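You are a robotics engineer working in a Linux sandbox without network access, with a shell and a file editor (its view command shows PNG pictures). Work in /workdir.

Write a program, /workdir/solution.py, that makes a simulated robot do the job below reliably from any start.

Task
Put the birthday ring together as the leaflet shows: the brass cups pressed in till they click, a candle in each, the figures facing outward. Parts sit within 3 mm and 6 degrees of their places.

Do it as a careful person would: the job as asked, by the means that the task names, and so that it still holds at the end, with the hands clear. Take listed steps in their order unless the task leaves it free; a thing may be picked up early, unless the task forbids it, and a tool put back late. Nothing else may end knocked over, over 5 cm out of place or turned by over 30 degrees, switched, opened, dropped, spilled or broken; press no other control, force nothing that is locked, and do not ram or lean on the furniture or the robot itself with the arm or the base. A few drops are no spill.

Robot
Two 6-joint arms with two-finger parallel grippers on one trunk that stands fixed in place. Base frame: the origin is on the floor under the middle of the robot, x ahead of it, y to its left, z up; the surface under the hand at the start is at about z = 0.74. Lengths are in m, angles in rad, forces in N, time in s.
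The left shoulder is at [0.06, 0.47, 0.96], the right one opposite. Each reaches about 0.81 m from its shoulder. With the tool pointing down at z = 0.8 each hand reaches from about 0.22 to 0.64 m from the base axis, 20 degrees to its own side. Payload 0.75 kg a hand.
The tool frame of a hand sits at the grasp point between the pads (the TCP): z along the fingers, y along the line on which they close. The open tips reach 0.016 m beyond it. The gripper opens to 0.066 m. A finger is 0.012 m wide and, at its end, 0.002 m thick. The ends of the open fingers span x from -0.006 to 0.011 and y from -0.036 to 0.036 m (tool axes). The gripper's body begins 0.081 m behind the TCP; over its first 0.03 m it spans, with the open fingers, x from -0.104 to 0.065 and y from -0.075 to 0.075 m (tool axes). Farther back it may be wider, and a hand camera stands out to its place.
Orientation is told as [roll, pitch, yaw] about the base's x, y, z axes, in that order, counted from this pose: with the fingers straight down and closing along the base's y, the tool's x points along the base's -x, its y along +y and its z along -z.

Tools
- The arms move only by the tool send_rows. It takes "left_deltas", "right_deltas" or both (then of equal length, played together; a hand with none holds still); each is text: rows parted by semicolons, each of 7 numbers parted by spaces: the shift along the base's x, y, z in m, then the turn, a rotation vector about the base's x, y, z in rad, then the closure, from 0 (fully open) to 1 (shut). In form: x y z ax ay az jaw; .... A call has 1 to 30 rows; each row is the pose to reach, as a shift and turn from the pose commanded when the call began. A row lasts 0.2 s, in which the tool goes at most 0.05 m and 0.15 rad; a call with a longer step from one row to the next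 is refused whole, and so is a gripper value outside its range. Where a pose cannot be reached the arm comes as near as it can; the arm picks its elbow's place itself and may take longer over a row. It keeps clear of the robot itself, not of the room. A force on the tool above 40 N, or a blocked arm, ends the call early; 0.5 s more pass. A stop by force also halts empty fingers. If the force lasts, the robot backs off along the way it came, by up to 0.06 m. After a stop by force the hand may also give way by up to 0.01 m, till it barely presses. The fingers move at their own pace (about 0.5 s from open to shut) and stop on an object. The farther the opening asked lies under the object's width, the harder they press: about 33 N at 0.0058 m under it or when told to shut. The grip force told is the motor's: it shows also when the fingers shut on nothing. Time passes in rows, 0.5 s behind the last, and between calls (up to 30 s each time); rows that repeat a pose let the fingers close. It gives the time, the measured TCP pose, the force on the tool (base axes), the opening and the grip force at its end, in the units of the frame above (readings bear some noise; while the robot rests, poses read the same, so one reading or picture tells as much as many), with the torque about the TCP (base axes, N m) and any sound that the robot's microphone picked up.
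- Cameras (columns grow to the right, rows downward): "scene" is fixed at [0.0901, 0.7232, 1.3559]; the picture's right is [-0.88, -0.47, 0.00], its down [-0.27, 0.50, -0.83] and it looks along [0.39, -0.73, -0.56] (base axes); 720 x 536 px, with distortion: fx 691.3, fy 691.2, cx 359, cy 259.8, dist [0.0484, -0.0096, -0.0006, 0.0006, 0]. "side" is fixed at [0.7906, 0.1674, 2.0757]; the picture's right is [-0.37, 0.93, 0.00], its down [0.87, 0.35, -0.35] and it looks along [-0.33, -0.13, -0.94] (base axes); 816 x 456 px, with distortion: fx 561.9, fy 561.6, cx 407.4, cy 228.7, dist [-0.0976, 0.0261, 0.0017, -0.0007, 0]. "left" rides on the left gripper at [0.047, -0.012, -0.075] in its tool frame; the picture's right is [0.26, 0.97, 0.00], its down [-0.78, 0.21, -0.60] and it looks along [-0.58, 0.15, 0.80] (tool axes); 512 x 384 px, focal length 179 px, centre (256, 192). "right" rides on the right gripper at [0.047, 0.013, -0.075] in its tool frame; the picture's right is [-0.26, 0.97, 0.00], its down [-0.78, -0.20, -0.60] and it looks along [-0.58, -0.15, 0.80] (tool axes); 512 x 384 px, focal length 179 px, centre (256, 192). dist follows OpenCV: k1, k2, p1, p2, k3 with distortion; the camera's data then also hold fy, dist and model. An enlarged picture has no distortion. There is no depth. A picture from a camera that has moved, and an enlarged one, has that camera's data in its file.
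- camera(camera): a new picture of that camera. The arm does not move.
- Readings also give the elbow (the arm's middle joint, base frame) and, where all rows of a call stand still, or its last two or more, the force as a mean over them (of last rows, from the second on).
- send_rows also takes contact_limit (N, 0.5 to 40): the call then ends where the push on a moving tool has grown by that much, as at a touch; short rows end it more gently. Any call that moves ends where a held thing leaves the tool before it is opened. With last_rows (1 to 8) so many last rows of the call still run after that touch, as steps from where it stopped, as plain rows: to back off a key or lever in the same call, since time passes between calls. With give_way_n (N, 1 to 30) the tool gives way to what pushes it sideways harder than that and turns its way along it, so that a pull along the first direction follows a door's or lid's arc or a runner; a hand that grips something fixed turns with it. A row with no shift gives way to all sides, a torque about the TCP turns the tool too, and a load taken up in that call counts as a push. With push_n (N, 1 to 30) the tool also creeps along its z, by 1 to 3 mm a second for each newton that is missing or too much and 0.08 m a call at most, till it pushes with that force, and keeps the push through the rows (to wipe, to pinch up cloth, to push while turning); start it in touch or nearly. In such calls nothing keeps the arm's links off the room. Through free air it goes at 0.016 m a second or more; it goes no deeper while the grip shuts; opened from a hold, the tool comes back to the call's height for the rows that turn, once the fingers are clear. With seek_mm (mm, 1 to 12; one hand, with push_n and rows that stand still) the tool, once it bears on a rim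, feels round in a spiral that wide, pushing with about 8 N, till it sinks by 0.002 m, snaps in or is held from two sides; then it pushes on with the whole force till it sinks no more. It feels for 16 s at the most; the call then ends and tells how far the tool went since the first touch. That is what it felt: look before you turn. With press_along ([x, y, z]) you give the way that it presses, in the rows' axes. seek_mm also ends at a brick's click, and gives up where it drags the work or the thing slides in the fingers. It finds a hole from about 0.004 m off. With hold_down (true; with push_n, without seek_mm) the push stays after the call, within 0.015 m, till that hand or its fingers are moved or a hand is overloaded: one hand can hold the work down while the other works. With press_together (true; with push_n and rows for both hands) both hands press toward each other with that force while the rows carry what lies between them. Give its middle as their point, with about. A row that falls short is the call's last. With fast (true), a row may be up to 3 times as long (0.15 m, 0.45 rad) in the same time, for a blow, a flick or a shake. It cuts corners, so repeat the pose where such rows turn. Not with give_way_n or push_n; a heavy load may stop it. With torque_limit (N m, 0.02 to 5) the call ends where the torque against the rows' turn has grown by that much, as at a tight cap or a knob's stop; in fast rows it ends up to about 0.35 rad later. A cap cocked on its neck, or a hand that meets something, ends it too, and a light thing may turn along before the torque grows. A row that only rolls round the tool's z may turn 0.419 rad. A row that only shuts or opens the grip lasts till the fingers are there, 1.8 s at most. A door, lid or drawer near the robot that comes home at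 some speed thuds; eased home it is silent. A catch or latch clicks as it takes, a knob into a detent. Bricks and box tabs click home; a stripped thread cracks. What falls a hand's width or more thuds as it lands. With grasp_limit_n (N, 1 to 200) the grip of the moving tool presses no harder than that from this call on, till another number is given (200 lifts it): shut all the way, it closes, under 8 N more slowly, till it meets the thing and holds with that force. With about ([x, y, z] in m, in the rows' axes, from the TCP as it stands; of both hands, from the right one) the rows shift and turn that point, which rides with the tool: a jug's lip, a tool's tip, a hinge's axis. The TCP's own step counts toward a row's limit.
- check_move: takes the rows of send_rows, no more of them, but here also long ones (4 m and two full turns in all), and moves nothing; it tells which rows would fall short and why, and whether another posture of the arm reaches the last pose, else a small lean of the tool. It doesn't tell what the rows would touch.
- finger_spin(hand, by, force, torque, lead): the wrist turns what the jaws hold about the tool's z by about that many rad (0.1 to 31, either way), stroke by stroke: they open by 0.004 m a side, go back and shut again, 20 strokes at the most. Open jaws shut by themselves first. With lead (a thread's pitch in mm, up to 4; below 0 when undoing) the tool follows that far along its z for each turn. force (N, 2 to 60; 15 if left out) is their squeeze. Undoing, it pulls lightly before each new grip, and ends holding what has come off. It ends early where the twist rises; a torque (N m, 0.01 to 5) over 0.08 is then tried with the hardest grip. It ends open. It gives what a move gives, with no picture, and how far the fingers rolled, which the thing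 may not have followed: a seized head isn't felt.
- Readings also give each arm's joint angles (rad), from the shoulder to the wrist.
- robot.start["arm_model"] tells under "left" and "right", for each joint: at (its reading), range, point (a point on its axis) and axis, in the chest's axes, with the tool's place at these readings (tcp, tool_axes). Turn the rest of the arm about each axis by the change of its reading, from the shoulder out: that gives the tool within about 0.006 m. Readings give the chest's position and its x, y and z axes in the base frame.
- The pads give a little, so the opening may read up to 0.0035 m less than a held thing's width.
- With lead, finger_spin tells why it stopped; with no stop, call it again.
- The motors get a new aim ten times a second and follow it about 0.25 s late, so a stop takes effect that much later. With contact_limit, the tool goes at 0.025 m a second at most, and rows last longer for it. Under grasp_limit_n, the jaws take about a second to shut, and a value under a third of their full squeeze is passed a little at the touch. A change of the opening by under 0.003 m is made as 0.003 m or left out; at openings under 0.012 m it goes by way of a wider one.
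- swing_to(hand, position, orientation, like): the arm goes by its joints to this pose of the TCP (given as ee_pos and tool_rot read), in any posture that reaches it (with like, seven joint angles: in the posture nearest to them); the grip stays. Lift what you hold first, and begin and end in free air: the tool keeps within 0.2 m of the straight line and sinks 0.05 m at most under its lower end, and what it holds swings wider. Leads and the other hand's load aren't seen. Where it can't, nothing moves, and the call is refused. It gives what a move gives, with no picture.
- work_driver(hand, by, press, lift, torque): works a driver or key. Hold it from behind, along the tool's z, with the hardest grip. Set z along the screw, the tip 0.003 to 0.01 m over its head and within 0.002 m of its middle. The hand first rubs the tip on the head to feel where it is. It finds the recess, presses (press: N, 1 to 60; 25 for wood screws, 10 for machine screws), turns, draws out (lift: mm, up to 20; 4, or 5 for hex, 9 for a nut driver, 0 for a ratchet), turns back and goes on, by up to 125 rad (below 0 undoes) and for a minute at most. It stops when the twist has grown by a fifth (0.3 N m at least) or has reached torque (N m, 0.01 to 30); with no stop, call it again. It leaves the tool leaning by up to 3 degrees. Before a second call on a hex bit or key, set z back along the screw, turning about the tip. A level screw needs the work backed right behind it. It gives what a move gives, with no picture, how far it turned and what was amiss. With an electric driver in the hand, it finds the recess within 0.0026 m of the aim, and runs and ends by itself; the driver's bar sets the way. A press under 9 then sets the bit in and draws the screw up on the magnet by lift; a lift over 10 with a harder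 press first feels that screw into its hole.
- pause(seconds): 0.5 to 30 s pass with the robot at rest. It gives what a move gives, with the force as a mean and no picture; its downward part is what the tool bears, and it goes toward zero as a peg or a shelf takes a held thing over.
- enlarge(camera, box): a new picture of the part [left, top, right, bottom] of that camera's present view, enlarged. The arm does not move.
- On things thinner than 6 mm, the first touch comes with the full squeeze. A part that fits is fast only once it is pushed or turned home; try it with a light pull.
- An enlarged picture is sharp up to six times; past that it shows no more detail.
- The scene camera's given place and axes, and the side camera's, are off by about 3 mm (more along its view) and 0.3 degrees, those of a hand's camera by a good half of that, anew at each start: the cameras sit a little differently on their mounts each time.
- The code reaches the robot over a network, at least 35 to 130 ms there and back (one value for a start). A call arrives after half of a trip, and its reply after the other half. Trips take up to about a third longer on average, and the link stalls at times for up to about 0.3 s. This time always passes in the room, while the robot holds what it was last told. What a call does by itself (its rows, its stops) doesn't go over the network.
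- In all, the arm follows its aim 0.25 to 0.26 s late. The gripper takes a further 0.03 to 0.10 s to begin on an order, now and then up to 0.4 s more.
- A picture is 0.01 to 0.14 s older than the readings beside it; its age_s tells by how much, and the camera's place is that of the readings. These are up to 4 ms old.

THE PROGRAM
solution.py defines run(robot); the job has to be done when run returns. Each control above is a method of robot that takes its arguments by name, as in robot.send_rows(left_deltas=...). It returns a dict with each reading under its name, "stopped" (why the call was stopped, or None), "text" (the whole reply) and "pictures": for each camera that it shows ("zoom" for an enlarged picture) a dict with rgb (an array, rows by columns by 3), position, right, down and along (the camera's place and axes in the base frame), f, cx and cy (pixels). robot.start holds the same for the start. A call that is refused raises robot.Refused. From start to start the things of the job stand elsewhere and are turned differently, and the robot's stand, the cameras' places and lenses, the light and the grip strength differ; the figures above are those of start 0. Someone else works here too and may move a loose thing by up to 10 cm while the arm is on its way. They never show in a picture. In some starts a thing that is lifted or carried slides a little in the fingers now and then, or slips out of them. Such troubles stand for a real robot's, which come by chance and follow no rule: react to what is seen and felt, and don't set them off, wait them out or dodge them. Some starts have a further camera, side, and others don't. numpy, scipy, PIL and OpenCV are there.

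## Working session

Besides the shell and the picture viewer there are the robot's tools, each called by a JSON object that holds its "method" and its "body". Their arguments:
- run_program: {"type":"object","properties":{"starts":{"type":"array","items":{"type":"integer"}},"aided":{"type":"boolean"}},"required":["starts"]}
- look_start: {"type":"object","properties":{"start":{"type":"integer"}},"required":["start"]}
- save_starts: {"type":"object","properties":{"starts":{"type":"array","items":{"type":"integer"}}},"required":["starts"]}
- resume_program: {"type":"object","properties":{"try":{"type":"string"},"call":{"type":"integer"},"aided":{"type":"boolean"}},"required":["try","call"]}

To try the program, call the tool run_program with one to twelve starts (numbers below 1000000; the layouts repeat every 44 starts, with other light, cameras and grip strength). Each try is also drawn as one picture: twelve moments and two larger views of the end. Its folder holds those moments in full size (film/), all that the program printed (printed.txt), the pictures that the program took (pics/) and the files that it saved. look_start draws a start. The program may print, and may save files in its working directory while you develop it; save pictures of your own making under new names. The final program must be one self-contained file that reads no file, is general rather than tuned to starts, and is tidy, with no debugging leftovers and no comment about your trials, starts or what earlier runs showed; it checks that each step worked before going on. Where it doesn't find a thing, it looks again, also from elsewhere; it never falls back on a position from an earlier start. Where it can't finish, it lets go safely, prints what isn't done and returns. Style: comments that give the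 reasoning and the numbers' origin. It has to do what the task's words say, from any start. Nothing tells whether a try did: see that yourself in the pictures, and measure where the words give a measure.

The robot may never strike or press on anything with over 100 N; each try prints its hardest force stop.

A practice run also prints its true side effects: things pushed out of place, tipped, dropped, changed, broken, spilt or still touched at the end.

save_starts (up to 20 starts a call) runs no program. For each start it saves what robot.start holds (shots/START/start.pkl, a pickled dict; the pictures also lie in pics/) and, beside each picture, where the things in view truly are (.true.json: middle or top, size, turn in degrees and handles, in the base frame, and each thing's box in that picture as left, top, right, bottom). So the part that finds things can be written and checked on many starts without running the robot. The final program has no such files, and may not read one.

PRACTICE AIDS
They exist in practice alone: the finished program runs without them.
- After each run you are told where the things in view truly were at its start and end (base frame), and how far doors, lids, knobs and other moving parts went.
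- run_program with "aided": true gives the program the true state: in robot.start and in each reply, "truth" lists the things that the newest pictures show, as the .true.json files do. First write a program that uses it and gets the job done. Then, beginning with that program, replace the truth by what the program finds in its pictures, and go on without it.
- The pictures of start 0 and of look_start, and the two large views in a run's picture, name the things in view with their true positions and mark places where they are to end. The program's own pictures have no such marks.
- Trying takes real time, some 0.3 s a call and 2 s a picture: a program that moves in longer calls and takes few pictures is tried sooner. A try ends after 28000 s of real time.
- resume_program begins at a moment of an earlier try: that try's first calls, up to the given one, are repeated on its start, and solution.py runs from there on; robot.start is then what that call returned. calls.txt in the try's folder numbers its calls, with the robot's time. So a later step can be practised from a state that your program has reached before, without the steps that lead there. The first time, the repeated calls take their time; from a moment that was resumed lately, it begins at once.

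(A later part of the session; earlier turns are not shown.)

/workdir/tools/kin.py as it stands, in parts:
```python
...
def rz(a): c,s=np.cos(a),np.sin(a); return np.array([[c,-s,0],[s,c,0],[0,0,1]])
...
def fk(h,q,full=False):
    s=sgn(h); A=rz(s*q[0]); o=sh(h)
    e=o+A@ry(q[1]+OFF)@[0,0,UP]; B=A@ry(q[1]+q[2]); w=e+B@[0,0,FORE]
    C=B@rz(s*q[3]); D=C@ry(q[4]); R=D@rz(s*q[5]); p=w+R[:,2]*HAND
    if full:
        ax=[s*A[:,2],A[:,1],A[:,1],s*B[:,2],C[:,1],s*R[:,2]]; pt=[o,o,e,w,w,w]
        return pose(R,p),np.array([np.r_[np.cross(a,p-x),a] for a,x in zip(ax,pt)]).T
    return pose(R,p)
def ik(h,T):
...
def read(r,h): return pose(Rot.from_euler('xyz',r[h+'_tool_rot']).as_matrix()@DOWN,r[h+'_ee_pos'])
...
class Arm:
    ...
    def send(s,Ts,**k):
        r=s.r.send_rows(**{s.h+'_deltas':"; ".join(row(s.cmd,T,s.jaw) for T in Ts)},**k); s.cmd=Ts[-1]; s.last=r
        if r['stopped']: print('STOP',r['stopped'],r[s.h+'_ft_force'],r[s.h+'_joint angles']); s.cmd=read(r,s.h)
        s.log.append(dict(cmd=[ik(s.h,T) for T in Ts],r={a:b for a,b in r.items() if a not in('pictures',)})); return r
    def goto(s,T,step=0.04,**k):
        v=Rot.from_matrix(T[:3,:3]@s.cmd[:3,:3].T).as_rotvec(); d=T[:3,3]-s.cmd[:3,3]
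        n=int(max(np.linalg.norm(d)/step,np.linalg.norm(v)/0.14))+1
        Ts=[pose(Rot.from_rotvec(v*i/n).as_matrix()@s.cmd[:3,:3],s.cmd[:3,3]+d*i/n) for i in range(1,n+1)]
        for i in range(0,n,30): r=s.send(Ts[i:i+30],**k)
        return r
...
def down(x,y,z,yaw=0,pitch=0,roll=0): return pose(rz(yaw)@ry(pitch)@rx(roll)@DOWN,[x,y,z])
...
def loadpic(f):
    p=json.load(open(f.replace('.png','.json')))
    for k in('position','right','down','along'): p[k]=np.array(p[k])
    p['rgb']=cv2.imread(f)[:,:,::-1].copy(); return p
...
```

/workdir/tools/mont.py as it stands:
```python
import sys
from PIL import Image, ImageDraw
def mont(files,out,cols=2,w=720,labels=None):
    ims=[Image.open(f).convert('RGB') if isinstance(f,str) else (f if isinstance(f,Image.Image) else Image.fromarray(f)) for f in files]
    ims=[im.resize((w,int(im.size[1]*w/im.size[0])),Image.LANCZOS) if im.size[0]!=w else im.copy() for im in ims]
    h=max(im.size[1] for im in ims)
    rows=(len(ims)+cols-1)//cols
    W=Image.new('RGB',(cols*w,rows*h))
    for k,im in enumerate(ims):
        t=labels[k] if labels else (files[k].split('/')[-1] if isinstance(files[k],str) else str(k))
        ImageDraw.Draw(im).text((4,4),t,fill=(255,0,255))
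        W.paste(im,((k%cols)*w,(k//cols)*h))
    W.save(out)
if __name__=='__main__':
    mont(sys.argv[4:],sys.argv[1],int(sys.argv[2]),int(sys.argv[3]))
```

View /tmp/a.png

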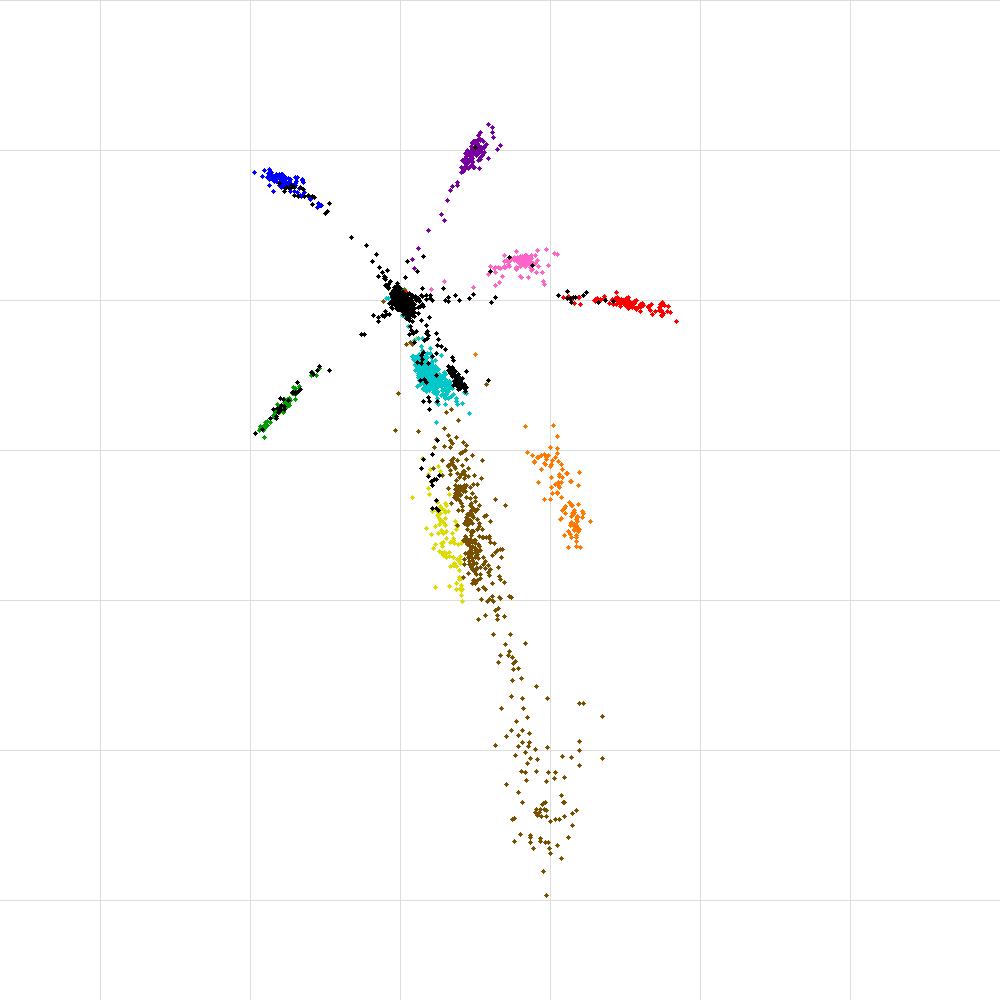

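```bash
cd /workdir; mkdir -p src; cat > src/a_geometry.py <<'E'
import cv2
import numpy as np
from scipy import ndimage

MM = 1e-3
DEG = np.pi / 180
TABLE = 0.74                       # height of the table top, from the robot's data sheet
UP = np.array([0.0, 0.0, 1.0])
DOWN = np.diag([-1.0, 1.0, -1.0])  # tool axes with the fingers straight down


# ---------------------------------------------------------------- poses

def turn(vector):
    """Rotation matrix of a rotation vector."""
    return cv2.Rodrigues(np.asarray(vector, float))[0]


def turn_vector(R):
    """Rotation vector of a rotation matrix."""
    axis = 0.5 * np.array([R[2, 1] - R[1, 2], R[0, 2] - R[2, 0], R[1, 0] - R[0, 1]])
    sine, cosine = np.linalg.norm(axis), 0.5 * (np.trace(R) - 1)
    if cosine < -0.99:
        return cv2.Rodrigues(np.ascontiguousarray(R))[0].ravel()
    return axis * (np.arctan2(sine, cosine) / sine if sine > 1e-12 else 1.0)


def rot_x(a):
    c, s = np.cos(a), np.sin(a)
    return np.array([[1, 0, 0], [0, c, -s], [0, s, c]])


def rot_y(a):
    c, s = np.cos(a), np.sin(a)
    return np.array([[c, 0, s], [0, 1, 0], [-s, 0, c]])


def rot_z(a):
    c, s = np.cos(a), np.sin(a)
    return np.array([[c, -s, 0], [s, c, 0], [0, 0, 1]])


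def pose(R=None, p=(0, 0, 0)):
    T = np.eye(4)
    if R is not None:
        T[:3, :3] = R
    T[:3, 3] = p
    return T


def inverse(T):
    return pose(T[:3, :3].T, -T[:3, :3].T @ T[:3, 3])


def apply(T, points):
    return np.asarray(points) @ T[:3, :3].T + T[:3, 3]


def shifted(T, shift):
    return pose(T[:3, :3], T[:3, 3] + shift)


def nudged(T, step):
    """T moved by a shift and a turn about its own origin, both in base axes."""
    return pose(turn(step[3:]) @ T[:3, :3], T[:3, 3] + step[:3])


def difference(T, origin):
    """The step for which nudged(origin, step) is T."""
    return np.r_[T[:3, 3] - origin[:3, 3], turn_vector(T[:3, :3] @ origin[:3, :3].T)]


def flat(x, y, yaw=0.0, z=TABLE):
    return pose(rot_z(yaw), (x, y, z))


def yaw_of(T):
    return np.arctan2(T[1, 0], T[0, 0])


def lean_of(T):
    """Angle between a thing's own z axis and the vertical."""
    return np.arccos(np.clip(T[2, 2], -1, 1))


def wrap(angle):
    return (angle + np.pi) % (2 * np.pi) - np.pi


def unit(v):
    return v / np.maximum(np.linalg.norm(v, axis=-1, keepdims=True), 1e-12)


def norm(v):
    return np.linalg.norm(v, axis=-1)


def cross(a, b):
    return np.stack([a[..., 1] * b[..., 2] - a[..., 2] * b[..., 1],
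                     a[..., 2] * b[..., 0] - a[..., 0] * b[..., 2],
                     a[..., 0] * b[..., 1] - a[..., 1] * b[..., 0]], -1)


def aligning(a, b):
    """The smallest rotation that takes the direction a to the direction b."""
    axis = cross(a, b)
    return turn(unit(axis) * np.arctan2(norm(axis), a @ b))
E
cat > src/b_shapes.py <<'E'
from a_geometry import *


# ---------------------------------------------------------------- shapes of the parts
# All sizes were measured in enlarged pictures of the parts. A part's origin lies under its
# middle, with z up. A quarter has y outward and its knob at +x; a figure's front faces -y.

class Solid:
    """A closed surface through a stack of rings, each running counter-clockwise."""

    def __init__(self, rings, colour):
        self.colour = colour
        self.rings = a = np.asarray(rings, float) * MM
        b = np.roll(a, -1, 1)
        self.quads = np.stack([a[:-1], b[:-1], b[1:], a[1:]], 2)
        caps = [np.broadcast_to(sign * cross(a[i], b[i]).sum(0), a[:1].shape)
                for i, sign in ((0, -1), (-1, 1))]
        self.normals = unit(np.concatenate([caps[0], cross(b[1:] - a[:-1], a[1:] - b[:-1]), caps[1]]))
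        self.middles = np.concatenate([a[:1], self.quads.mean(2), a[-1:]])

    def facing(self, eye):
        return ((eye - self.middles) * self.normals).sum(-1) > 0

    def contour(self, eye):
        """The edges between faces turned to the eye and faces turned away, solid on the left."""
        front = self.facing(eye)
        a, b = self.rings, np.roll(self.rings, -1, 1)
        above, below = front[1:] & ~front[:-1], front[:-1] & ~front[1:]
        side, before = front[1:-1], np.roll(front[1:-1], 1, 1)
        rising, falling = before & ~side, side & ~before
        return (np.concatenate([a[above], b[below], a[:-1][rising], a[1:][falling]]),
                np.concatenate([b[above], a[below], a[1:][rising], a[:-1][falling]]))


def arc(x, y, radius, start, end, count):
    angle = np.linspace(start, end, count) * DEG
    return np.c_[x + radius * np.cos(angle), y + radius * np.sin(angle)]


def lathe(profile, colour):
    circle = arc(0, 0, 1, 0, 360, 33)[:-1]
    return Solid([np.c_[circle * r, np.full(len(circle), z)] for r, z in profile], colour)


def plate(outline, colour):
    """A figure's plate: its outline in x and z, 12 mm thick."""
    x, z = np.asarray(outline, float).T
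    return Solid([np.c_[x, np.full(len(x), y), z] for y in (6.0, -6.0)], colour)


def block(x, y, z, colour):
    corners = np.array([[x[0], y[0]], [x[1], y[0]], [x[1], y[1]], [x[0], y[1]]])
    return Solid([np.c_[corners, np.full(4, h)] for h in z], colour)


RING_RADIUS = 82 * MM              # the circle through the holes; the ring is 44 mm wide
RING_HEIGHT = 18 * MM
HOLES = np.array([[side * RING_RADIUS * np.sin(22.5 * DEG),
                   RING_RADIUS * (np.cos(22.5 * DEG) - 1), RING_HEIGHT] for side in (1, -1)])
HOLE_RADIUS = 8.25 * MM
CHAMFER = 0.8 * MM                 # on the upper edges of a quarter and of its holes
NEXT_QUARTER = pose(rot_z(np.pi / 2), (-RING_RADIUS, -RING_RADIUS, 0))


def quarter_outline(inset, gap=0.2, knob=7.5, neck=4.5, socket=8.0, slot=5.0, reach=9.0):
    """Outline in mm, drawn in the first quadrant round the ring's centre and then turned."""
    outer, inner, end = 104 - inset, 60 + inset, gap + inset
    knob, neck, socket, slot = knob - inset, neck - inset, socket + inset, slot + inset
    a, b = np.arcsin(end / outer) / DEG, np.arcsin(end / inner) / DEG
    k, s = np.arcsin(neck / knob) / DEG, np.arcsin(slot / socket) / DEG
    points = np.vstack([
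        arc(0, 0, outer, a, 90 - a, 31), [[end, 82 + slot]],
        arc(reach, 82, socket, 180 - s, s - 180, 19), [[end, 82 - slot]],
        arc(0, 0, inner, 90 - b, b, 23), [[82 - neck, end]],
        arc(82, -reach, knob, 90 + k, 450 - k, 19), [[82 + neck, end]]])
    return points @ rot_z(45 * DEG)[:2, :2].T - [0, 82]


def quarter_solids(colour):
    return [Solid([np.c_[o, np.full(len(o), z)] for o, z in
                   ((quarter_outline(0), 0), (quarter_outline(0), 17.2), (quarter_outline(0.8), 18))],
                  colour)]


def heart_outline():
    t = np.linspace(2.4, -2.4, 37)
    return np.c_[20.8 * np.sin(t) ** 3,
                 32.5 + 1.3 * (13 * np.cos(t) - 5 * np.cos(2 * t) - 2 * np.cos(3 * t) - np.cos(4 * t))]


def flower_outline():
    petals = [arc(12.7 * np.cos(a * DEG), 35.6 + 12.7 * np.sin(a * DEG), 8.7, a - 77, a + 77, 9)[:-1]
              for a in (-30, 30, 90, 150, 210)]
    return np.vstack(petals + [[[-8.5, 20.9], [-6.5, 17], [6.5, 17]]])


FIVE_OUTLINE = np.array([
    (7, 16.5), (10, 19.5), (12, 25), (12.5, 32), (12, 40), (10, 45.5), (7, 48), (3, 48.8), (0, 48.3),
    (-2.2, 46.5), (-2.2, 52.6), (11, 52.6), (11, 62), (-11.7, 62), (-12, 36.5), (-2.3, 36.5),
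    (-2, 38.5), (0, 40.3), (2.2, 38), (2.2, 25.5), (0, 23.2), (-2.2, 25.5), (-2.3, 32), (-12.5, 32),
    (-12.3, 24), (-10.5, 19.5), (-7, 16.5)])
PEG = [(7, 0), (8, 1), (8, 11), (11, 11), (11, 14.5), (8, 17)]
CUP = [(7, 0), (8, 1), (8, 10), (10, 10), (12.5, 25)]
CANDLE = [(6, 0), (6, 72), (2, 80)]

SOLIDS = {colour: quarter_solids(colour) for colour in ("blue", "green", "yellow", "red")}
SOLIDS.update(cup=[lathe(CUP, "brass")], candle=[lathe(CANDLE, "wax")],
              five=[plate(FIVE_OUTLINE, "purple"), lathe(PEG, "wood")],
              flower=[plate(flower_outline(), "orange"), lathe(PEG, "wood")],
              heart=[plate(heart_outline(), "pink"), lathe(PEG, "wood")])
QUARTERS = ("blue", "green", "yellow", "red")
FIGURES = ("five", "flower", "heart")
E
cat > src/c_vision.py <<'E'
from b_shapes import *


# ---------------------------------------------------------------- pictures

# Hue and strength of each colour in the plane (log R/G, log B/G), with the table as white:
# hue, half width of the hue (degrees), and the strengths between which it is that colour.
COLOURS = {"blue": (134, 22, 0.20, 9), "green": (-138, 25, 0.20, 9), "yellow": (-78, 13, 0.36, 9),
           "red": (-2, 14, 0.36, 9), "brass": (-73, 15, 0.40, 9), "orange": (-48, 13, 0.48, 9),
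           "pink": (17, 20, 0.20, 0.62), "purple": (63, 20, 0.22, 9), "wax": (-70, 25, 0.13, 0.55),
           "wood": (-58, 25, 0.16, 0.70)}


def chroma(rgb):
    level = np.log(rgb + 8.0)      # the 8 keeps the grain of dark pixels from counting as colour
    return level[..., 0] - level[..., 1], level[..., 2] - level[..., 1]


def likeness(rgb, colour):
    """How much white-balanced pixels look like a colour, from 0 to 1."""
    hue, width, weakest, strongest = COLOURS[colour]
    a, b = chroma(rgb)
    strength = np.hypot(a, b)
    off = np.abs(wrap(np.arctan2(b, a) - hue * DEG)) / (width * DEG)
    return (np.clip(2.0 - 1.5 * off, 0, 1) * np.clip((strength / weakest - 0.7) / 0.6, 0, 1)
            * np.clip((1.15 - strength / strongest) / 0.3, 0, 1))


class View:
    """A picture with its camera; T takes camera axes (right, down, along) to the base frame."""

    def __init__(self, picture, white):
        self.T = pose(np.c_[picture["right"], picture["down"], picture["along"]], picture["position"])
        u, _, vt = np.linalg.svd(self.T[:3, :3])
        self.T[:3, :3] = u @ vt
        self.f = picture["f"]
        self.centre = np.array([picture["cx"], picture["cy"]]) - 0.5
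        self.raw = np.asarray(picture["rgb"])
        self.size = np.array(self.raw.shape[1::-1])
        self.hidden = np.zeros(self.raw.shape[:2], np.uint8)
        self.balance(white)

    def balance(self, white):
        # Burnt-out pixels have lost the light's colour cast, so they are left as they are.
        rgb = cv2.GaussianBlur(self.raw.astype(np.float32), (0, 0), 0.6)
        burnt = np.clip((rgb.min(2, keepdims=True) - 205) / 45, 0, 1)
        self.rgb = (rgb / (white + burnt * (1 - white))).astype(np.float32)

    def project(self, points):
        local = (points - self.T[:3, 3]) @ self.T[:3, :3]
        return local[..., :2] / np.maximum(local[..., 2:], 0.003) * self.f + self.centre

    def depth(self, points):
        return (points - self.T[:3, 3]) @ self.T[:3, 2]

    def ray(self, pixels):
        d = (np.asarray(pixels, float) - self.centre) / self.f
        return np.concatenate([d, np.ones_like(d[..., :1])], -1) @ self.T[:3, :3].T

    def on_plane(self, pixels, z):
        d = self.ray(pixels)
        return self.T[:3, 3] + d * ((z - self.T[2, 3]) / np.minimum(d[..., 2:], -1e-3))

    def inside(self, pixels, border=0):
        return ((pixels >= border) & (pixels <= self.size - 1 - border)).all(-1)

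    def sample(self, pixels, image=None):
        """The picture's values on a two-dimensional array of pixels."""
        return cv2.remap(self.rgb if image is None else image, pixels.astype(np.float32), None,
                         cv2.INTER_LINEAR, borderMode=cv2.BORDER_REPLICATE)

    def lookup(self, mask, pixels):
        u, v = np.clip(np.rint(pixels), 0, self.size - 1).astype(int).T
        return mask[v, u] > 0

    def draw(self, solids, T, mask=None):
        """The silhouette of solids at the pose T."""
        mask = np.zeros_like(self.hidden) if mask is None else mask
        eye = apply(inverse(T), self.T[:3, 3])
        for solid in solids:
            front = solid.facing(eye)
            corners = [solid.rings[i][None] for i in (0, -1) if front[i, 0]]
            for faces in corners + [solid.quads[front[1:-1]]]:
                points = apply(T, faces)
                points = points[(self.depth(points) > 0.003).all(-1)]
                pixels = np.rint(np.clip(self.project(points), -3000, 3000) * 8).astype(np.int32)
                for polygon in pixels:
                    cv2.fillPoly(mask, [polygon], 1, shift=3)
        return mask


def table_white(rgb):
    """The light's colour cast, taken from the commonest pale colour in a picture."""
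    pixels = rgb[::3, ::3].reshape(-1, 3).astype(np.float32)
    pixels = pixels[(pixels.min(1) > 85) & (pixels.max(1) < 245)]
    if len(pixels) < 200:
        return np.ones(3, np.float32)
    a, b = chroma(pixels)
    near = np.hypot(a - 0.04, b + 0.06) < 0.2
    for _ in range(4):
        if near.sum() < 100:
            return np.ones(3, np.float32)
        near = np.hypot(a - np.median(a[near]), b - np.median(b[near])) < 0.05
    return np.median(pixels[near] / pixels[near].mean(1, keepdims=True), 0)


# ---------------------------------------------------------------- fitting shapes to pictures

def spread(shift, tilt, axes=np.eye(3)):
    """Information matrix of a pose from its standard deviations along and about some axes."""
    blocks = [axes @ np.diag(1.0 / np.square(np.broadcast_to(s, 3))) @ axes.T for s in (shift, tilt)]
    return np.block([[blocks[0], np.zeros((3, 3))], [np.zeros((3, 3)), blocks[1]]])


class Body:
    """A shape whose pose is being fitted, with what was known of that pose before."""

    def __init__(self, kind, T, prior):
        self.kind, self.T, self.before, self.prior = kind, T.copy(), T.copy(), prior
        self.count = self.matched = 0

    @property
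    def score(self):
        """The share of the outline in view that lies on edges of the right colour."""
        return self.matched / max(self.count, 12)


def outline_points(view, body, cover, spacing):
    """Points on a body's outline: places, outward normals in the picture, and their colours."""
    solids = SOLIDS[body.kind]
    eye = apply(inverse(body.T), view.T[:3, 3])
    own = view.draw(solids, body.T)
    found = []
    for solid in solids:
        a, b = (apply(body.T, ends) for ends in solid.contour(eye))
        keep = (view.depth(a) > 0.01) & (view.depth(b) > 0.01)
        a, b = a[keep], b[keep]
        along = view.project(b) - view.project(a)
        length = np.minimum(norm(along), 300)
        ends = np.cumsum(length)
        if len(ends) == 0 or ends[-1] < spacing:
            continue
        at = np.arange(spacing / 2, ends[-1], max(spacing, ends[-1] / 400))
        edge = np.searchsorted(ends, at)
        points = b[edge] + (a - b)[edge] * ((ends[edge] - at) / length[edge])[:, None]
        normals = unit(along[edge])[:, ::-1] * [-1, 1]
        keep = ~view.lookup(own, view.project(points) + 2.0 * normals)
        found.append((points[keep], normals[keep], solid.colour))
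    if body.kind in QUARTERS:
        found += [hole_points(view, body.T, hole, spacing) for hole in HOLES]
    result = []
    for points, normals, colour in found:
        pixels = view.project(points)
        keep = view.inside(pixels, 4) & ~view.lookup(cover, pixels)
        if keep.any():
            result.append((points[keep], normals[keep], colour))
    return result


def hole_points(view, T, hole, spacing):
    """The rim of a hole's dark bore, which on the near side may hide behind the chamfer."""
    eye = apply(inverse(T), view.T[:3, 3]) - hole
    size = view.f * HOLE_RADIUS / norm(eye)
    if eye[2] < 0.3 * norm(eye) or size < 5 or view.depth(apply(T, hole)) < 0.02:
        return np.zeros((0, 3)), np.zeros((0, 2)), "hole"
    angle = np.linspace(0, 2 * np.pi, int(np.clip(2 * np.pi * size / spacing, 8, 48)), endpoint=False)
    out = np.c_[np.cos(angle), np.sin(angle), 0 * angle]
    upper = (out @ eye - HOLE_RADIUS > eye[2])[:, None]
    local = hole + out * HOLE_RADIUS + np.where(upper, out * CHAMFER, -UP * CHAMFER)
    points = apply(T, local)
    along = view.project(apply(T, local + 0.1 * MM * cross(UP, out))) - view.project(points)
    return points, unit(along)[:, ::-1] * [-1, 1], "hole"


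def find_edges(view, pixels, normals, colour, reach):
    """For each outline point, the distance along its normal to the best edge, and its quality."""
    half = 2
    step = max(reach / 24, 1.0)
    count = int(np.ceil(reach / step))
    t = np.arange(-count - half - 1, count + half + 2) * step
    line = pixels[:, None] + t[None, :, None] * normals[:, None]
    across = (normals[:, ::-1] * [-1, 1])[:, None]
    rgb = (view.sample(line - across) + view.sample(line) + view.sample(line + across)) / 3
    index = np.arange(half + 1, len(t) - half - 1)
    inner, outer = rgb[:, index - half], rgb[:, index + half]
    level = np.log(rgb + 12)
    slope = norm(level[:, index + 1] - level[:, index - 1])
    strength = slope / (slope + 0.12)
    if colour == "hole":
        fits = np.clip((np.log(outer.sum(-1) + 30) - np.log(inner.sum(-1) + 30)) / 0.25, 0, 1)
        quality = strength * fits
    else:
        like = likeness(rgb, colour)
        within = np.maximum(like[:, index - half], like[:, index - half - 1])
        beyond = np.minimum(like[:, index + half], like[:, index + half + 1])
        # Against a background of a like colour only the edge itself tells, so it counts less.
        quality = strength * within * (1 - 0.7 * beyond)
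    best = np.argmax(quality * (1 - 0.35 * (t[index] / (count * step)) ** 2), 1)
    rows = np.arange(len(best))
    # The edge lies where the blend from the inner to the outer colour changes fastest.
    blend = (rgb * unit(outer - inner)[rows, best][:, None]).sum(-1)
    rise = np.maximum(np.diff(blend, axis=1), 0)
    window = index[best][:, None] + np.arange(-half, half)
    weight = rise[rows[:, None], window] ** 2 + 1e-9
    offset = ((t[window] + step / 2) * weight).sum(1) / weight.sum(1)
    return offset, quality[rows, best]


def fit(views, bodies, camera_prior=None, others=(), reaches=(12, 6, 3, 3)):
    """Move the bodies, and the camera if it has a prior, till outlines lie on the edges seen.

    All views come from one place of one camera. The search narrows through reaches (pixels).
    Others are (kind, pose) of things that may stand in front. Returns the information matrix.
    """
    start = views[0].T.copy()
    size = 6 * (len(bodies) + 1)
    for reach in reaches:
        matches = []
        for view in views:
            eye = view.T[:3, 3]
            things = [(b.kind, b.T, b) for b in bodies] + [(kind, T, None) for kind, T in others]
            things.sort(key=lambda thing: nearness(thing[0], thing[1], eye))
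            cover = view.hidden.copy()
            for kind, T, body in things:
                if body is not None:
                    for points, normals, colour in outline_points(view, body, cover, 4.0):
                        pixels = view.project(points)
                        offset, quality = find_edges(view, pixels, normals, colour, reach)
                        matches.append((view, body, apply(inverse(body.T), points), normals,
                                        pixels + offset[:, None] * normals, quality))
                if kind not in QUARTERS or T[2, 3] > TABLE + 4 * MM:
                    cover |= cv2.dilate(view.draw(SOLIDS[kind], T), np.ones((5, 5), np.uint8))
        for softness in (0.6, 0.3, 0.15):
            H, g = np.zeros((size, size)), np.zeros(size)
            H[:6, :6] = np.eye(6) * 1e14 if camera_prior is None else camera_prior
            g[:6] = -H[:6, :6] @ difference(views[0].T, start)
            for i, body in enumerate(bodies):
                k = slice(6 * i + 6, 6 * i + 12)
                H[k, k], g[k] = body.prior, -body.prior @ difference(body.T, body.before)
                body.count = body.matched = 0
            for view, body, local, normals, edges, quality in matches:
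                points = apply(body.T, local)
                pixels = view.project(points)
                miss = ((edges - pixels) * normals).sum(1)
                slant = ((pixels - view.centre) * normals).sum(1, keepdims=True)
                push = np.c_[normals * view.f, -slant] @ view.T[:3, :3].T / view.depth(points)[:, None]
                J = np.c_[-push, -cross(points - view.T[:3, 3], push),
                          push, cross(points - body.T[:3, 3], push)]
                # An edge is good to about a pixel, and a shape to 0.2 mm; neighbours err alike.
                grain = np.hypot(0.7, 0.2 * MM * view.f / view.depth(points))
                scale = np.maximum(grain, softness * reach)
                weight = (np.clip((quality - 0.08) / 0.3, 0, 1) / (1 + (miss / scale) ** 2) ** 2
                          / (2 * scale) ** 2)
                k = np.r_[0:6, 6 * bodies.index(body) + 6 + np.arange(6)]
                H[np.ix_(k, k)] += J.T @ (J * weight[:, None])
                g[k] += J.T @ (weight * miss)
                body.count += len(miss)
                body.matched += int(((np.abs(miss) < 2 * grain) & (quality > 0.15)).sum())
            step = np.linalg.solve(H, g)
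            camera = nudged(views[0].T, step[:6])
            for view in views:
                view.T = camera
            for i, body in enumerate(bodies):
                body.T = nudged(body.T, step[6 * i + 6:6 * i + 12])
    return H


def nearness(kind, T, eye):
    """Sorts things from front to back; quarters on the table lie under everything else."""
    if kind in QUARTERS and T[2, 3] < TABLE + 4 * MM:
        return 10.0
    return norm(T[:2, 3] - eye[:2]) - 5 * max(T[2, 3] - TABLE, 0)
E
cat > tools/dbg.py <<'E'
import sys; sys.path[:0]=['/workdir/src','/workdir/tools']
from c_vision import *
import pickle,glob,time,json
from mont import mont
np.set_printoptions(precision=2,suppress=True,linewidth=200)
def overlay(view,items,scale=1):
    im=cv2.resize(view.raw,None,fx=scale,fy=scale,interpolation=cv2.INTER_CUBIC) if scale!=1 else view.raw.copy()
    for it in items:
        b=it if isinstance(it,Body) else Body(it[0],it[1],None)
        for pts,n,c in outline_points(view,b,view.hidden,4.0/scale):
            for u in (view.project(pts)+0.5)*scale-0.5: cv2.circle(im,(int(round(u[0])),int(round(u[1]))),0 if scale==1 else 1,(0,255,255) if c!='blue' else (255,255,0),-1)
    return im
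def truth_bodies(truth):
    out=[];qi=0
    for t in truth:
        n=t['name'];c=t['centre'];T=flat(c[0],c[1],t['yaw']*DEG)
        if 'quarter' in n: out.append((QUARTERS[qi],T@pose(None,(0,0.0088,0)))); qi+=1
        elif 'cup' in n: out.append(('cup',T))
        elif 'candle' in n: out.append(('candle',shifted(T,UP*0.005)))
        else: out.append((n.split()[0],T))
    return out
E
rm -f /tmp/a.png; python3 - <<'E'
import sys; sys.path.insert(0,'tools')
from dbg import *
ims=[]
for s in (0,29):
    L=pickle.load(open(f'runs/008_start{s}/log.pkl','rb'))
    for t,p in L['zoom'][:6]:
        v=View(p,table_white(p['rgb'])); k,T=truth_bodies([t])[0]
        b=Body(k,T,spread([.01,.01,1e-4],[1e-4,1e-4,.1])); t0=time.time()
        fit([v],[b],reaches=(40,20,10,5,3,3)); print(k,b.score,difference(b.T,T)*1000,time.time()-t0)
        u=v.project(b.T[:3,3]+[0,0,0.025]).astype(int); im=overlay(v,[b],2)
        ims.append(cv2.getRectSubPix(im,(400,520),tuple(map(float,u*2))))
mont(ims[:5]+ims[6:11],'/tmp/a.png',5,400)
E
```

```text
candle 0.6283783783783784 [-0.39 -5.17  0.    0.   -0.    3.05] 0.018906354904174805
heart 0.9276315789473685 [-3.18  2.93 -0.01 -0.   -0.   21.4 ] 0.02164936065673828
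flower 0.0 [0. 0. 0. 0. 0. 0.] 0.020520448684692383
five 0.9646464646464646 [-3.17  0.29 -0.   -0.   -0.    4.48] 0.022008180618286133
cup 0.9158878504672897 [-2.23 -1.7   0.   -0.   -0.   -7.05] 0.012861967086791992
cup 0.9099099099099099 [ -1.33  -0.59   0.    -0.     0.   -11.8 ] 0.012734174728393555
candle 0.6833333333333333 [  0.22   1.1    0.    -0.     0.   -11.03] 0.014229297637939453
heart 0.9354838709677419 [11.77 -5.22 -0.    0.    0.   13.46] 0.018900156021118164
flower 0.9487179487179487 [ 10.5   -4.36  -0.     0.     0.   -11.67] 0.019553422927856445
five 0.9022556390977443 [ 11.52  -4.05  -0.     0.     0.   -27.96] 0.0191037654876709
cup 0.927710843373494 [10.26 -4.15 -0.    0.    0.   -5.91] 0.01357722282409668
cup 0.9176470588235294 [11.17 -3.42 -0.   -0.    0.   12.24] 0.011996746063232422
```

View /tmp/a.png

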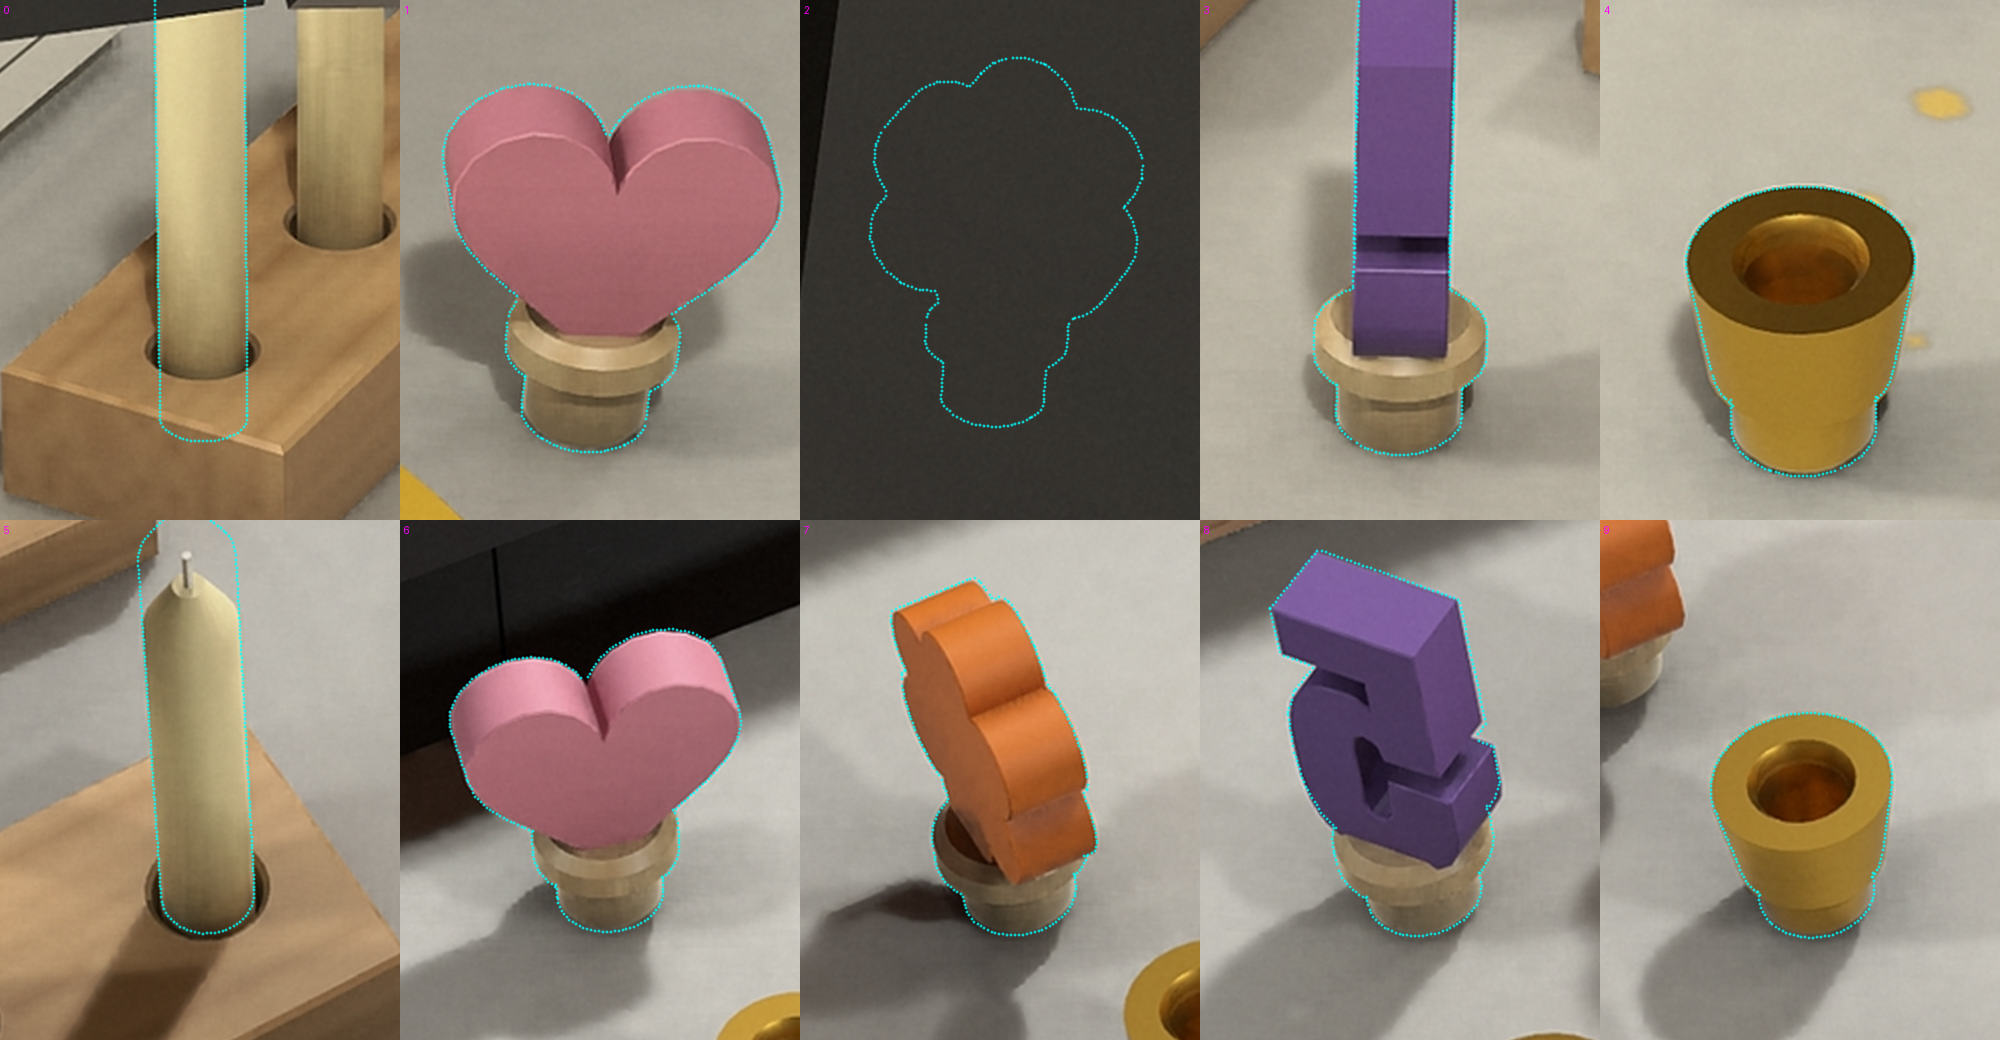

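```bash
cd /workdir
cat > tools/calib_data.py <<'E'
from dbg import *
import kin
out={}
ims=[]
for s in (0,7,29):
    L=pickle.load(open(f'/workdir/runs/008_start{s}/log.pkl','rb'))
    TB=[b for b in truth_bodies(L['truth'])]
    Q={k:T for k,T in TB if k in QUARTERS}; small=[b for b in TB if b[0] not in QUARTERS and b[0]!='candle']
    for rnd in range(2):
      acc={k:[] for k in Q}
      for h in('left','right'):
        st=np.array([p['pic']['rgb'].max(2) for p in L[h]]); hid=cv2.dilate(cv2.morphologyEx((np.percentile(st,85,axis=0)<85).astype(np.uint8),cv2.MORPH_OPEN,np.ones((3,3))),np.ones((9,9)))
        white=np.median([table_white(p['pic']['rgb']) for p in L[h]],0)
        R=[]
        for i,p in enumerate(L[h]):
            v=View(p['pic'],white); v.hidden=hid; T0=v.T.copy(); best=None
            starts=[np.zeros(3)]+[np.array(x)*0.06 for x in([1,0,0],[-1,0,0],[0,1,0],[0,-1,0])]
            for w in starts:
                v.T=nudged(T0,np.r_[0,0,0,w])
                B=[Body(k,T,spread([4e-4,4e-4,1e-5],[1e-5,1e-5,.006])) for k,T in Q.items()]+[Body(k,T,spread([4e-4,4e-4,1e-5],[1e-5,1e-5,.006])) for k,T in small]
                H=fit([v],B,spread(.015,.06),reaches=(24,16,10,6,3,3))
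                sc=sum(b.matched for b in B)/max(sum(b.count for b in B),100)
                if best is None or sc>best[0]: best=(sc,v.T.copy(),B,H)
                if sc>0.7: break
            sc,v.T,B,H=best; C=np.linalg.inv(H)[:6,:6]
            X=inverse(p['T'])@T0
            R.append(dict(q=p['q'],qc=p['qc'],d=p.get('d'),T=p['T'],Tc=T0,true=v.T.copy(),C=C,sc=sc,X=X))
            if sc>.6:
                for b in B[:4]:
                    if b.count>60: acc[b.kind].append(difference(b.T,b.before))
            if rnd and i%17==0 and s==7: ims.append(overlay(v,B))
        out[s,h]=R
        if rnd:
            E=np.array([difference(r['true']@inverse(r['X']),r['T']) for r in R if r['sc']>.6])
            print(s,h,len(E),np.median([r['sc'] for r in R]).round(2),'mean',E.mean(0)*1000,'sd',E.std(0)*1000,'fit sd',np.median([np.sqrt(np.diag(r['C'])) for r in R],0)*1000)
      for k in Q:
        if acc[k]: Q[k]=nudged(Q[k],np.mean(acc[k],0))
pickle.dump(out,open('/workdir/calib.pkl','wb')); mont(ims,'/tmp/a.png',3,512)
E
rm -f /tmp/a.png; cd tools; time python3 calib_data.py
```

```text
0 left 50 0.97 mean [-0.37  2.46 -0.5  12.49 -7.31 45.01] sd [ 1.88  1.74  1.26 12.22 13.46  4.56] fit sd [1.56 1.33 1.1  4.41 5.62 2.51]
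0 right 50 0.94 mean [  1.74   6.18  -3.24 -46.83 -65.21  16.56] sd [ 4.35  3.04  3.96 19.37 17.76 15.17] fit sd [1.49 1.17 1.22 3.85 5.79 2.06]
7 left 50 0.98 mean [ 0.51  4.47  0.25  1.82 27.47 43.07] sd [1.37 1.76 1.   8.73 8.44 4.16] fit sd [1.7  1.74 1.4  6.15 6.5  2.71]
7 right 50 0.96 mean [  0.82  -4.94   0.85 -21.7   26.82 -13.03] sd [ 3.31  2.55  1.42  5.39 11.19 10.5 ] fit sd [1.51 1.27 1.34 3.92 5.91 2.54]
29 left 50 0.98 mean [ -2.62  -9.31  -3.28  -0.27 -65.84  23.61] sd [ 3.03  4.19  3.13 27.44 15.14 12.58] fit sd [1.57 1.06 1.3  3.84 5.36 2.16]
29 right 50 0.94 mean [ -1.74   0.33   1.03 -23.63 -23.52  51.3 ] sd [1.99 2.39 1.67 8.39 6.2  5.32] fit sd [1.59 1.18 1.01 4.43 5.5  2.09]
real	1m11.718s
user	1m9.856s
sys	0m0.329s
```

```bash
cd /workdir/tools; cat > calib_fit.py <<'E'
from dbg import *
import kin
from scipy.optimize import least_squares
D=pickle.load(open('/workdir/calib.pkl','rb'))
def grav(h,q):
    a=q[1]+kin.OFF; b=q[1]+q[2]; T,J=kin.fk(h,q,True)
    w=T[:3,3]-T[:3,2]*0.2; com=T[:3,3]-T[:3,2]*0.12
    hand=-(J[2]+np.cross(J[3:].T,com-T[:3,3])[:,2])  # lever of hand mass
    lever=hand.copy()*0.8; lever[1]+=0.3*np.sin(a)*(0.4+0.9)+0.15*np.sin(b)*0.9; lever[2]+=0.15*np.sin(b)*0.9
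    return lever*9.81
for (s,h),R in D.items():
    R=[r for r in R if r['sc']>.8]
    for r in R: r['qe']=kin.ik(h,r['T']); r['g']=grav(h,r['qe']); r['W']=np.linalg.cholesky(np.linalg.inv(r['C']*0.25+np.diag([3e-4]*3+[1e-3]*3)**2)).T
    X=R[0]['X']
    for name,use in(('off+eye',[0,1]),('+base',[0,1,2]),('+sag',[0,1,3]),('+play',[0,1,3,4]),('+gain',[0,1,3,5]),('all',[0,1,2,3,4,5])):
        sig=np.array([[.05]*6,[.002]*3+[.004]*3,[.005]*3+[.01]*3,[.02]*6,[.01]*6,[.03]*6]); m=np.zeros((6,1)); m[use]=1
        def res(x,raw=False):
            P=x.reshape(6,6)*sig*m; o=[]
            for r in R:
                q=r['qe']; dq=P[0]+P[3]*r['g']+P[4]*np.tanh((r['qc']-q-[0,0,-.01,0,0,0])/.004)+P[5]*(q-[.9,.5,1.4,0,1.3,.5])
                T=nudged(np.eye(4),P[2])@kin.fk(h,q+dq)@X@nudged(np.eye(4),P[1]); e=difference(r['true'],T)
                o.append(difference(r['true']@inverse(X),T@inverse(X)) if raw else r['W']@e)
            return np.array(o) if raw else np.r_[np.ravel(o),x]
        o=least_squares(res,np.zeros(36),max_nfev=6); P=o.x.reshape(6,6)*sig*1000
        print(s,h,name,'chi',round(np.mean(o.fun**2),2),'sd',res(o.x,True).std(0)*1000)
        if name in('+sag','all'): print('     ',*[P[i].round(1) for i in use])
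E
python3 calib_fit.py
```

```text
0 left off+eye chi 0.77 sd [0.62 0.65 0.62 4.28 3.49 1.18]
0 left +base chi 0.5 sd [0.55 0.75 0.51 4.39 3.46 1.11]
0 left +sag chi 0.66 sd [0.65 0.67 0.48 4.29 3.76 1.18]
      [  4.7   9.5  -9.8 -23.8   8.3  60.7] [ 1.3 -1.  -1.4 -4.8  0.9 -0.1] [-0.  -0.7  1.7 -1.4  0.7  0. ]
0 left +play chi 0.64 sd [0.64 0.67 0.48 4.2  3.79 1.18]
0 left +gain chi 0.64 sd [0.64 0.68 0.47 4.32 3.73 1.34]
0 left all chi 0.46 sd [0.56 0.75 0.47 4.32 3.37 1.02]
      [  3.5  -1.    6.2 -22.6   8.2  62.2] [ 1.4 -1.  -1.5 -5.1  1.1 -0. ] [ 1.8 -0.2 -1.8  0.7 -0.7 -3.5] [-0.  -0.5 -0.   3.7  1.1 -0. ] [0.2 0.1 0.2 0.2 0.  0.2] [ 2.   2.3 -1.4  0.7 -0.4 -0.1]
0 right off+eye chi 2.67 sd [1.22 0.64 0.76 2.41 4.11 1.78]
0 right +base chi 0.68 sd [0.66 0.51 0.65 2.09 3.96 1.65]
0 right +sag chi 2.33 sd [1.21 0.59 0.76 2.41 3.94 1.67]
      [ 33.6  21.4  -3.9 -94.5  -6.2  50. ] [ 2.4  0.  -0.   1.3 -3.  -2.4] [-0.  -0.6 -2.9 -5.5 -1.3  0. ]
0 right +play chi 2.29 sd [1.21 0.62 0.76 2.28 3.97 1.62]
0 right +gain chi 1.85 sd [0.88 0.53 0.69 2.69 3.94 2.18]
0 right all chi 0.61 sd [0.64 0.52 0.64 1.94 3.92 1.57]
      [ 25.    3.6   0.  -92.3 -10.1  43.9] [ 1.6 -0.7  0.5  0.2 -1.2 -1. ] [ 0.5  0.1 -2.1 -4.7 -2.9  2. ] [ 0.   0.3 -0.2  7.2 -1.6  0. ] [ 0.  -0.1  0.1  0.3  0.5  0.2] [-0.7 -0.2  0.8  4.9  0.   0.5]
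7 left off+eye chi 1.92 sd [0.63 1.12 0.68 3.07 3.8  1.54]
7 left +base chi 0.35 sd [0.61 0.57 0.5  2.77 4.15 1.29]
7 left +sag chi 1.69 sd [0.59 1.1  0.57 3.51 3.83 1.46]
      [-15.9  11.1 -13.8  20.6  24.1  21.2] [ 2.1  0.8  0.4 -2.5 -2.6 -2.6] [ 0.  -0.8  1.7 -8.7  2.6  0. ]
7 left +play chi 1.58 sd [0.6  1.04 0.62 3.44 3.87 1.57]
7 left +gain chi 1.5 sd [0.6  0.98 0.6  3.21 3.78 1.71]
7 left all chi 0.34 sd [0.61 0.57 0.5  2.73 4.15 1.23]
      [-11.6  -1.9   4.1  22.3  20.7  30.8] [ 1.8  0.5  0.1 -2.4 -1.7 -2. ] [ 3.8  0.   0.6 -2.3 -0.7 -6.7] [ 0.  -0.   0.5 -9.2 -5.8 -0. ] [ 0.1 -0.   0.1 -0.3 -0.2  0.1] [-0.1 -1.  -1.7 -4.9 -2.9  0.1]
7 right off+eye chi 2.77 sd [0.63 1.34 1.12 4.05 2.02 2.  ]
7 right +base chi 0.4 sd [0.34 0.54 0.75 2.13 2.   1.56]
7 right +sag chi 2.19 sd [0.62 1.31 0.88 4.15 1.9  1.82]
      [ -7.2  22.9 -24.6  -3.7  44.5  12.4] [-0.8 -2.1 -2.2  0.5 -1.2 -0.6] [-0.  -1.4  0.5 -5.3 -2.1  0. ]
7 right +play chi 2.12 sd [0.6  1.3  0.91 4.14 1.88 1.78]
7 right +gain chi 1.67 sd [0.49 1.13 0.88 3.88 1.95 2.09]
7 right all chi 0.35 sd [0.32 0.52 0.75 2.1  1.91 1.39]
      [ 2.5  0.1 -7.9 -4.8 39.3 19. ] [-0.8 -2.2 -2.6 -0.7 -1.7 -0.9] [-1.  -0.5  0.4 -0.8  8.7 -1.9] [-0.  -0.7  1.   1.2 -2.1  0. ] [ 0.  -0.1  0.3  0.2  0.2 -0.1] [-1.8  1.9 -0.9  1.7 -0.6 -0.5]
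29 left off+eye chi 7.32 sd [1.52 2.01 0.76 3.26 6.21 1.49]
29 left +base chi 0.43 sd [1.1  0.48 0.45 2.48 5.43 1.26]
29 left +sag chi 6.8 sd [1.4  2.1  0.55 3.02 5.91 1.27]
      [ 39.8 -15.2  15.7 -65.9 -49.   88.4] [-0.7 -2.5  2.9  2.3 -0.6 -1. ] [-0.   1.2 -1.2  8.1  3.4  0. ]
29 left +play chi 6.74 sd [1.4  2.09 0.56 2.98 6.   1.32]
29 left +gain chi 6.43 sd [1.45 1.98 0.55 3.06 5.88 1.32]
29 left all chi 0.36 sd [1.09 0.46 0.41 2.22 5.16 1.09]
      [ 25.9   9.4   0.6 -68.4 -47.7  72.9] [-0.7 -1.9  2.3  3.5 -2.2 -2.1] [-3.7 -4.9  0.2 -2.  -5.   4.7] [-0.  -0.1 -1.3  7.  10.4 -0. ] [ 0.   0.1  0.2  0.4  0.1 -0. ] [ 1.   0.1 -1.7 -0.4  2.  -0.4]
29 right off+eye chi 1.23 sd [1.06 1.06 0.79 5.81 4.57 2.02]
29 right +base chi 0.78 sd [0.97 0.99 0.72 5.52 4.27 2.04]
29 right +sag chi 1.11 sd [1.08 1.08 0.82 5.55 4.46 2.11]
      [ 13.8   5.9  -3.6 -33.3   4.2 -27.1] [ 0.6 -1.1 -2.5  0.9 -1.1 -1.1] [ 0.  -0.4 -0.8  3.6  0.4  0. ]
29 right +play chi 1.07 sd [1.06 1.08 0.82 5.53 4.48 2.19]
29 right +gain chi 1.1 sd [1.08 1.06 0.81 5.49 4.47 2.09]
29 right all chi 0.72 sd [0.94 0.96 0.76 5.4  4.35 2.01]
      [ 17.3  10.1  -9.5 -35.    2.7 -29.6] [ 0.5 -1.4 -2.   0.2 -0.9 -1. ] [-3.6 -1.  -0.3 -3.4  6.6 -6.4] [ 0.  -2.2  2.3 -0.3 -3.9  0. ] [-0.6  0.   0.4  0.   0.7 -0.6] [ 0.7 12.  -0.6 -1.7 -2.8  0. ]
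```

```bash
cd /workdir
cat > solution.py <<'E'
import sys,pickle; sys.path.insert(0,'/workdir/tools')
from kin import *
np.set_printoptions(precision=1,suppress=True,linewidth=200)
def run(robot):
    rng=np.random.default_rng(1); h='right'; A=Arm(robot,h); Arm(robot,'left').goto(down(0.25,0.62,1.08))
    b=np.array([3.5,22,-11,3.5,7,3.5])*1e-3
    S={'none':[], 'B':np.linspace(1.5,.5,7),'C':np.repeat(np.linspace(1.5,.5,7),2),'D':np.linspace(2.5,.6,14),'E':np.linspace(2.2,.6,26),'F':np.linspace(3,.5,8),'G':np.repeat(np.linspace(2,.6,12),2)}
    out=[]
    for P in (down(0.33,-0.15,0.87,0.8),down(0.42,0.0,0.87,0.9,-0.3)):
        A.goto(P); q0=ik(h,P)
        for name,amp in S.items():
            E=[];X=[]
            for k in range(10):
                T=pose(P[:3,:3],P[:3,3]+rng.uniform(-.012,.012,3)); q=ik(h,T)
                sg=(-1)**(np.arange(len(amp))//(2 if name in'CG' else 1))
                r=A.send([T]+[fk(h,q+b*a*s) for a,s in zip(amp,sg)]+[T])
                E.append(ik(h,read(r,h))-q); X.append(rz(-q[0])@(read(r,h)[:3,3]-T[:3,3]))
            out.append(f"{name} mean {np.mean(E,0)*1e3} sd {np.std(E,0)*1e3} xyz {np.std(X,0)*1e3}")
    open('out.txt','w').write('\n'.join(out)+'\n')
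E
```

```text
(no output)
```

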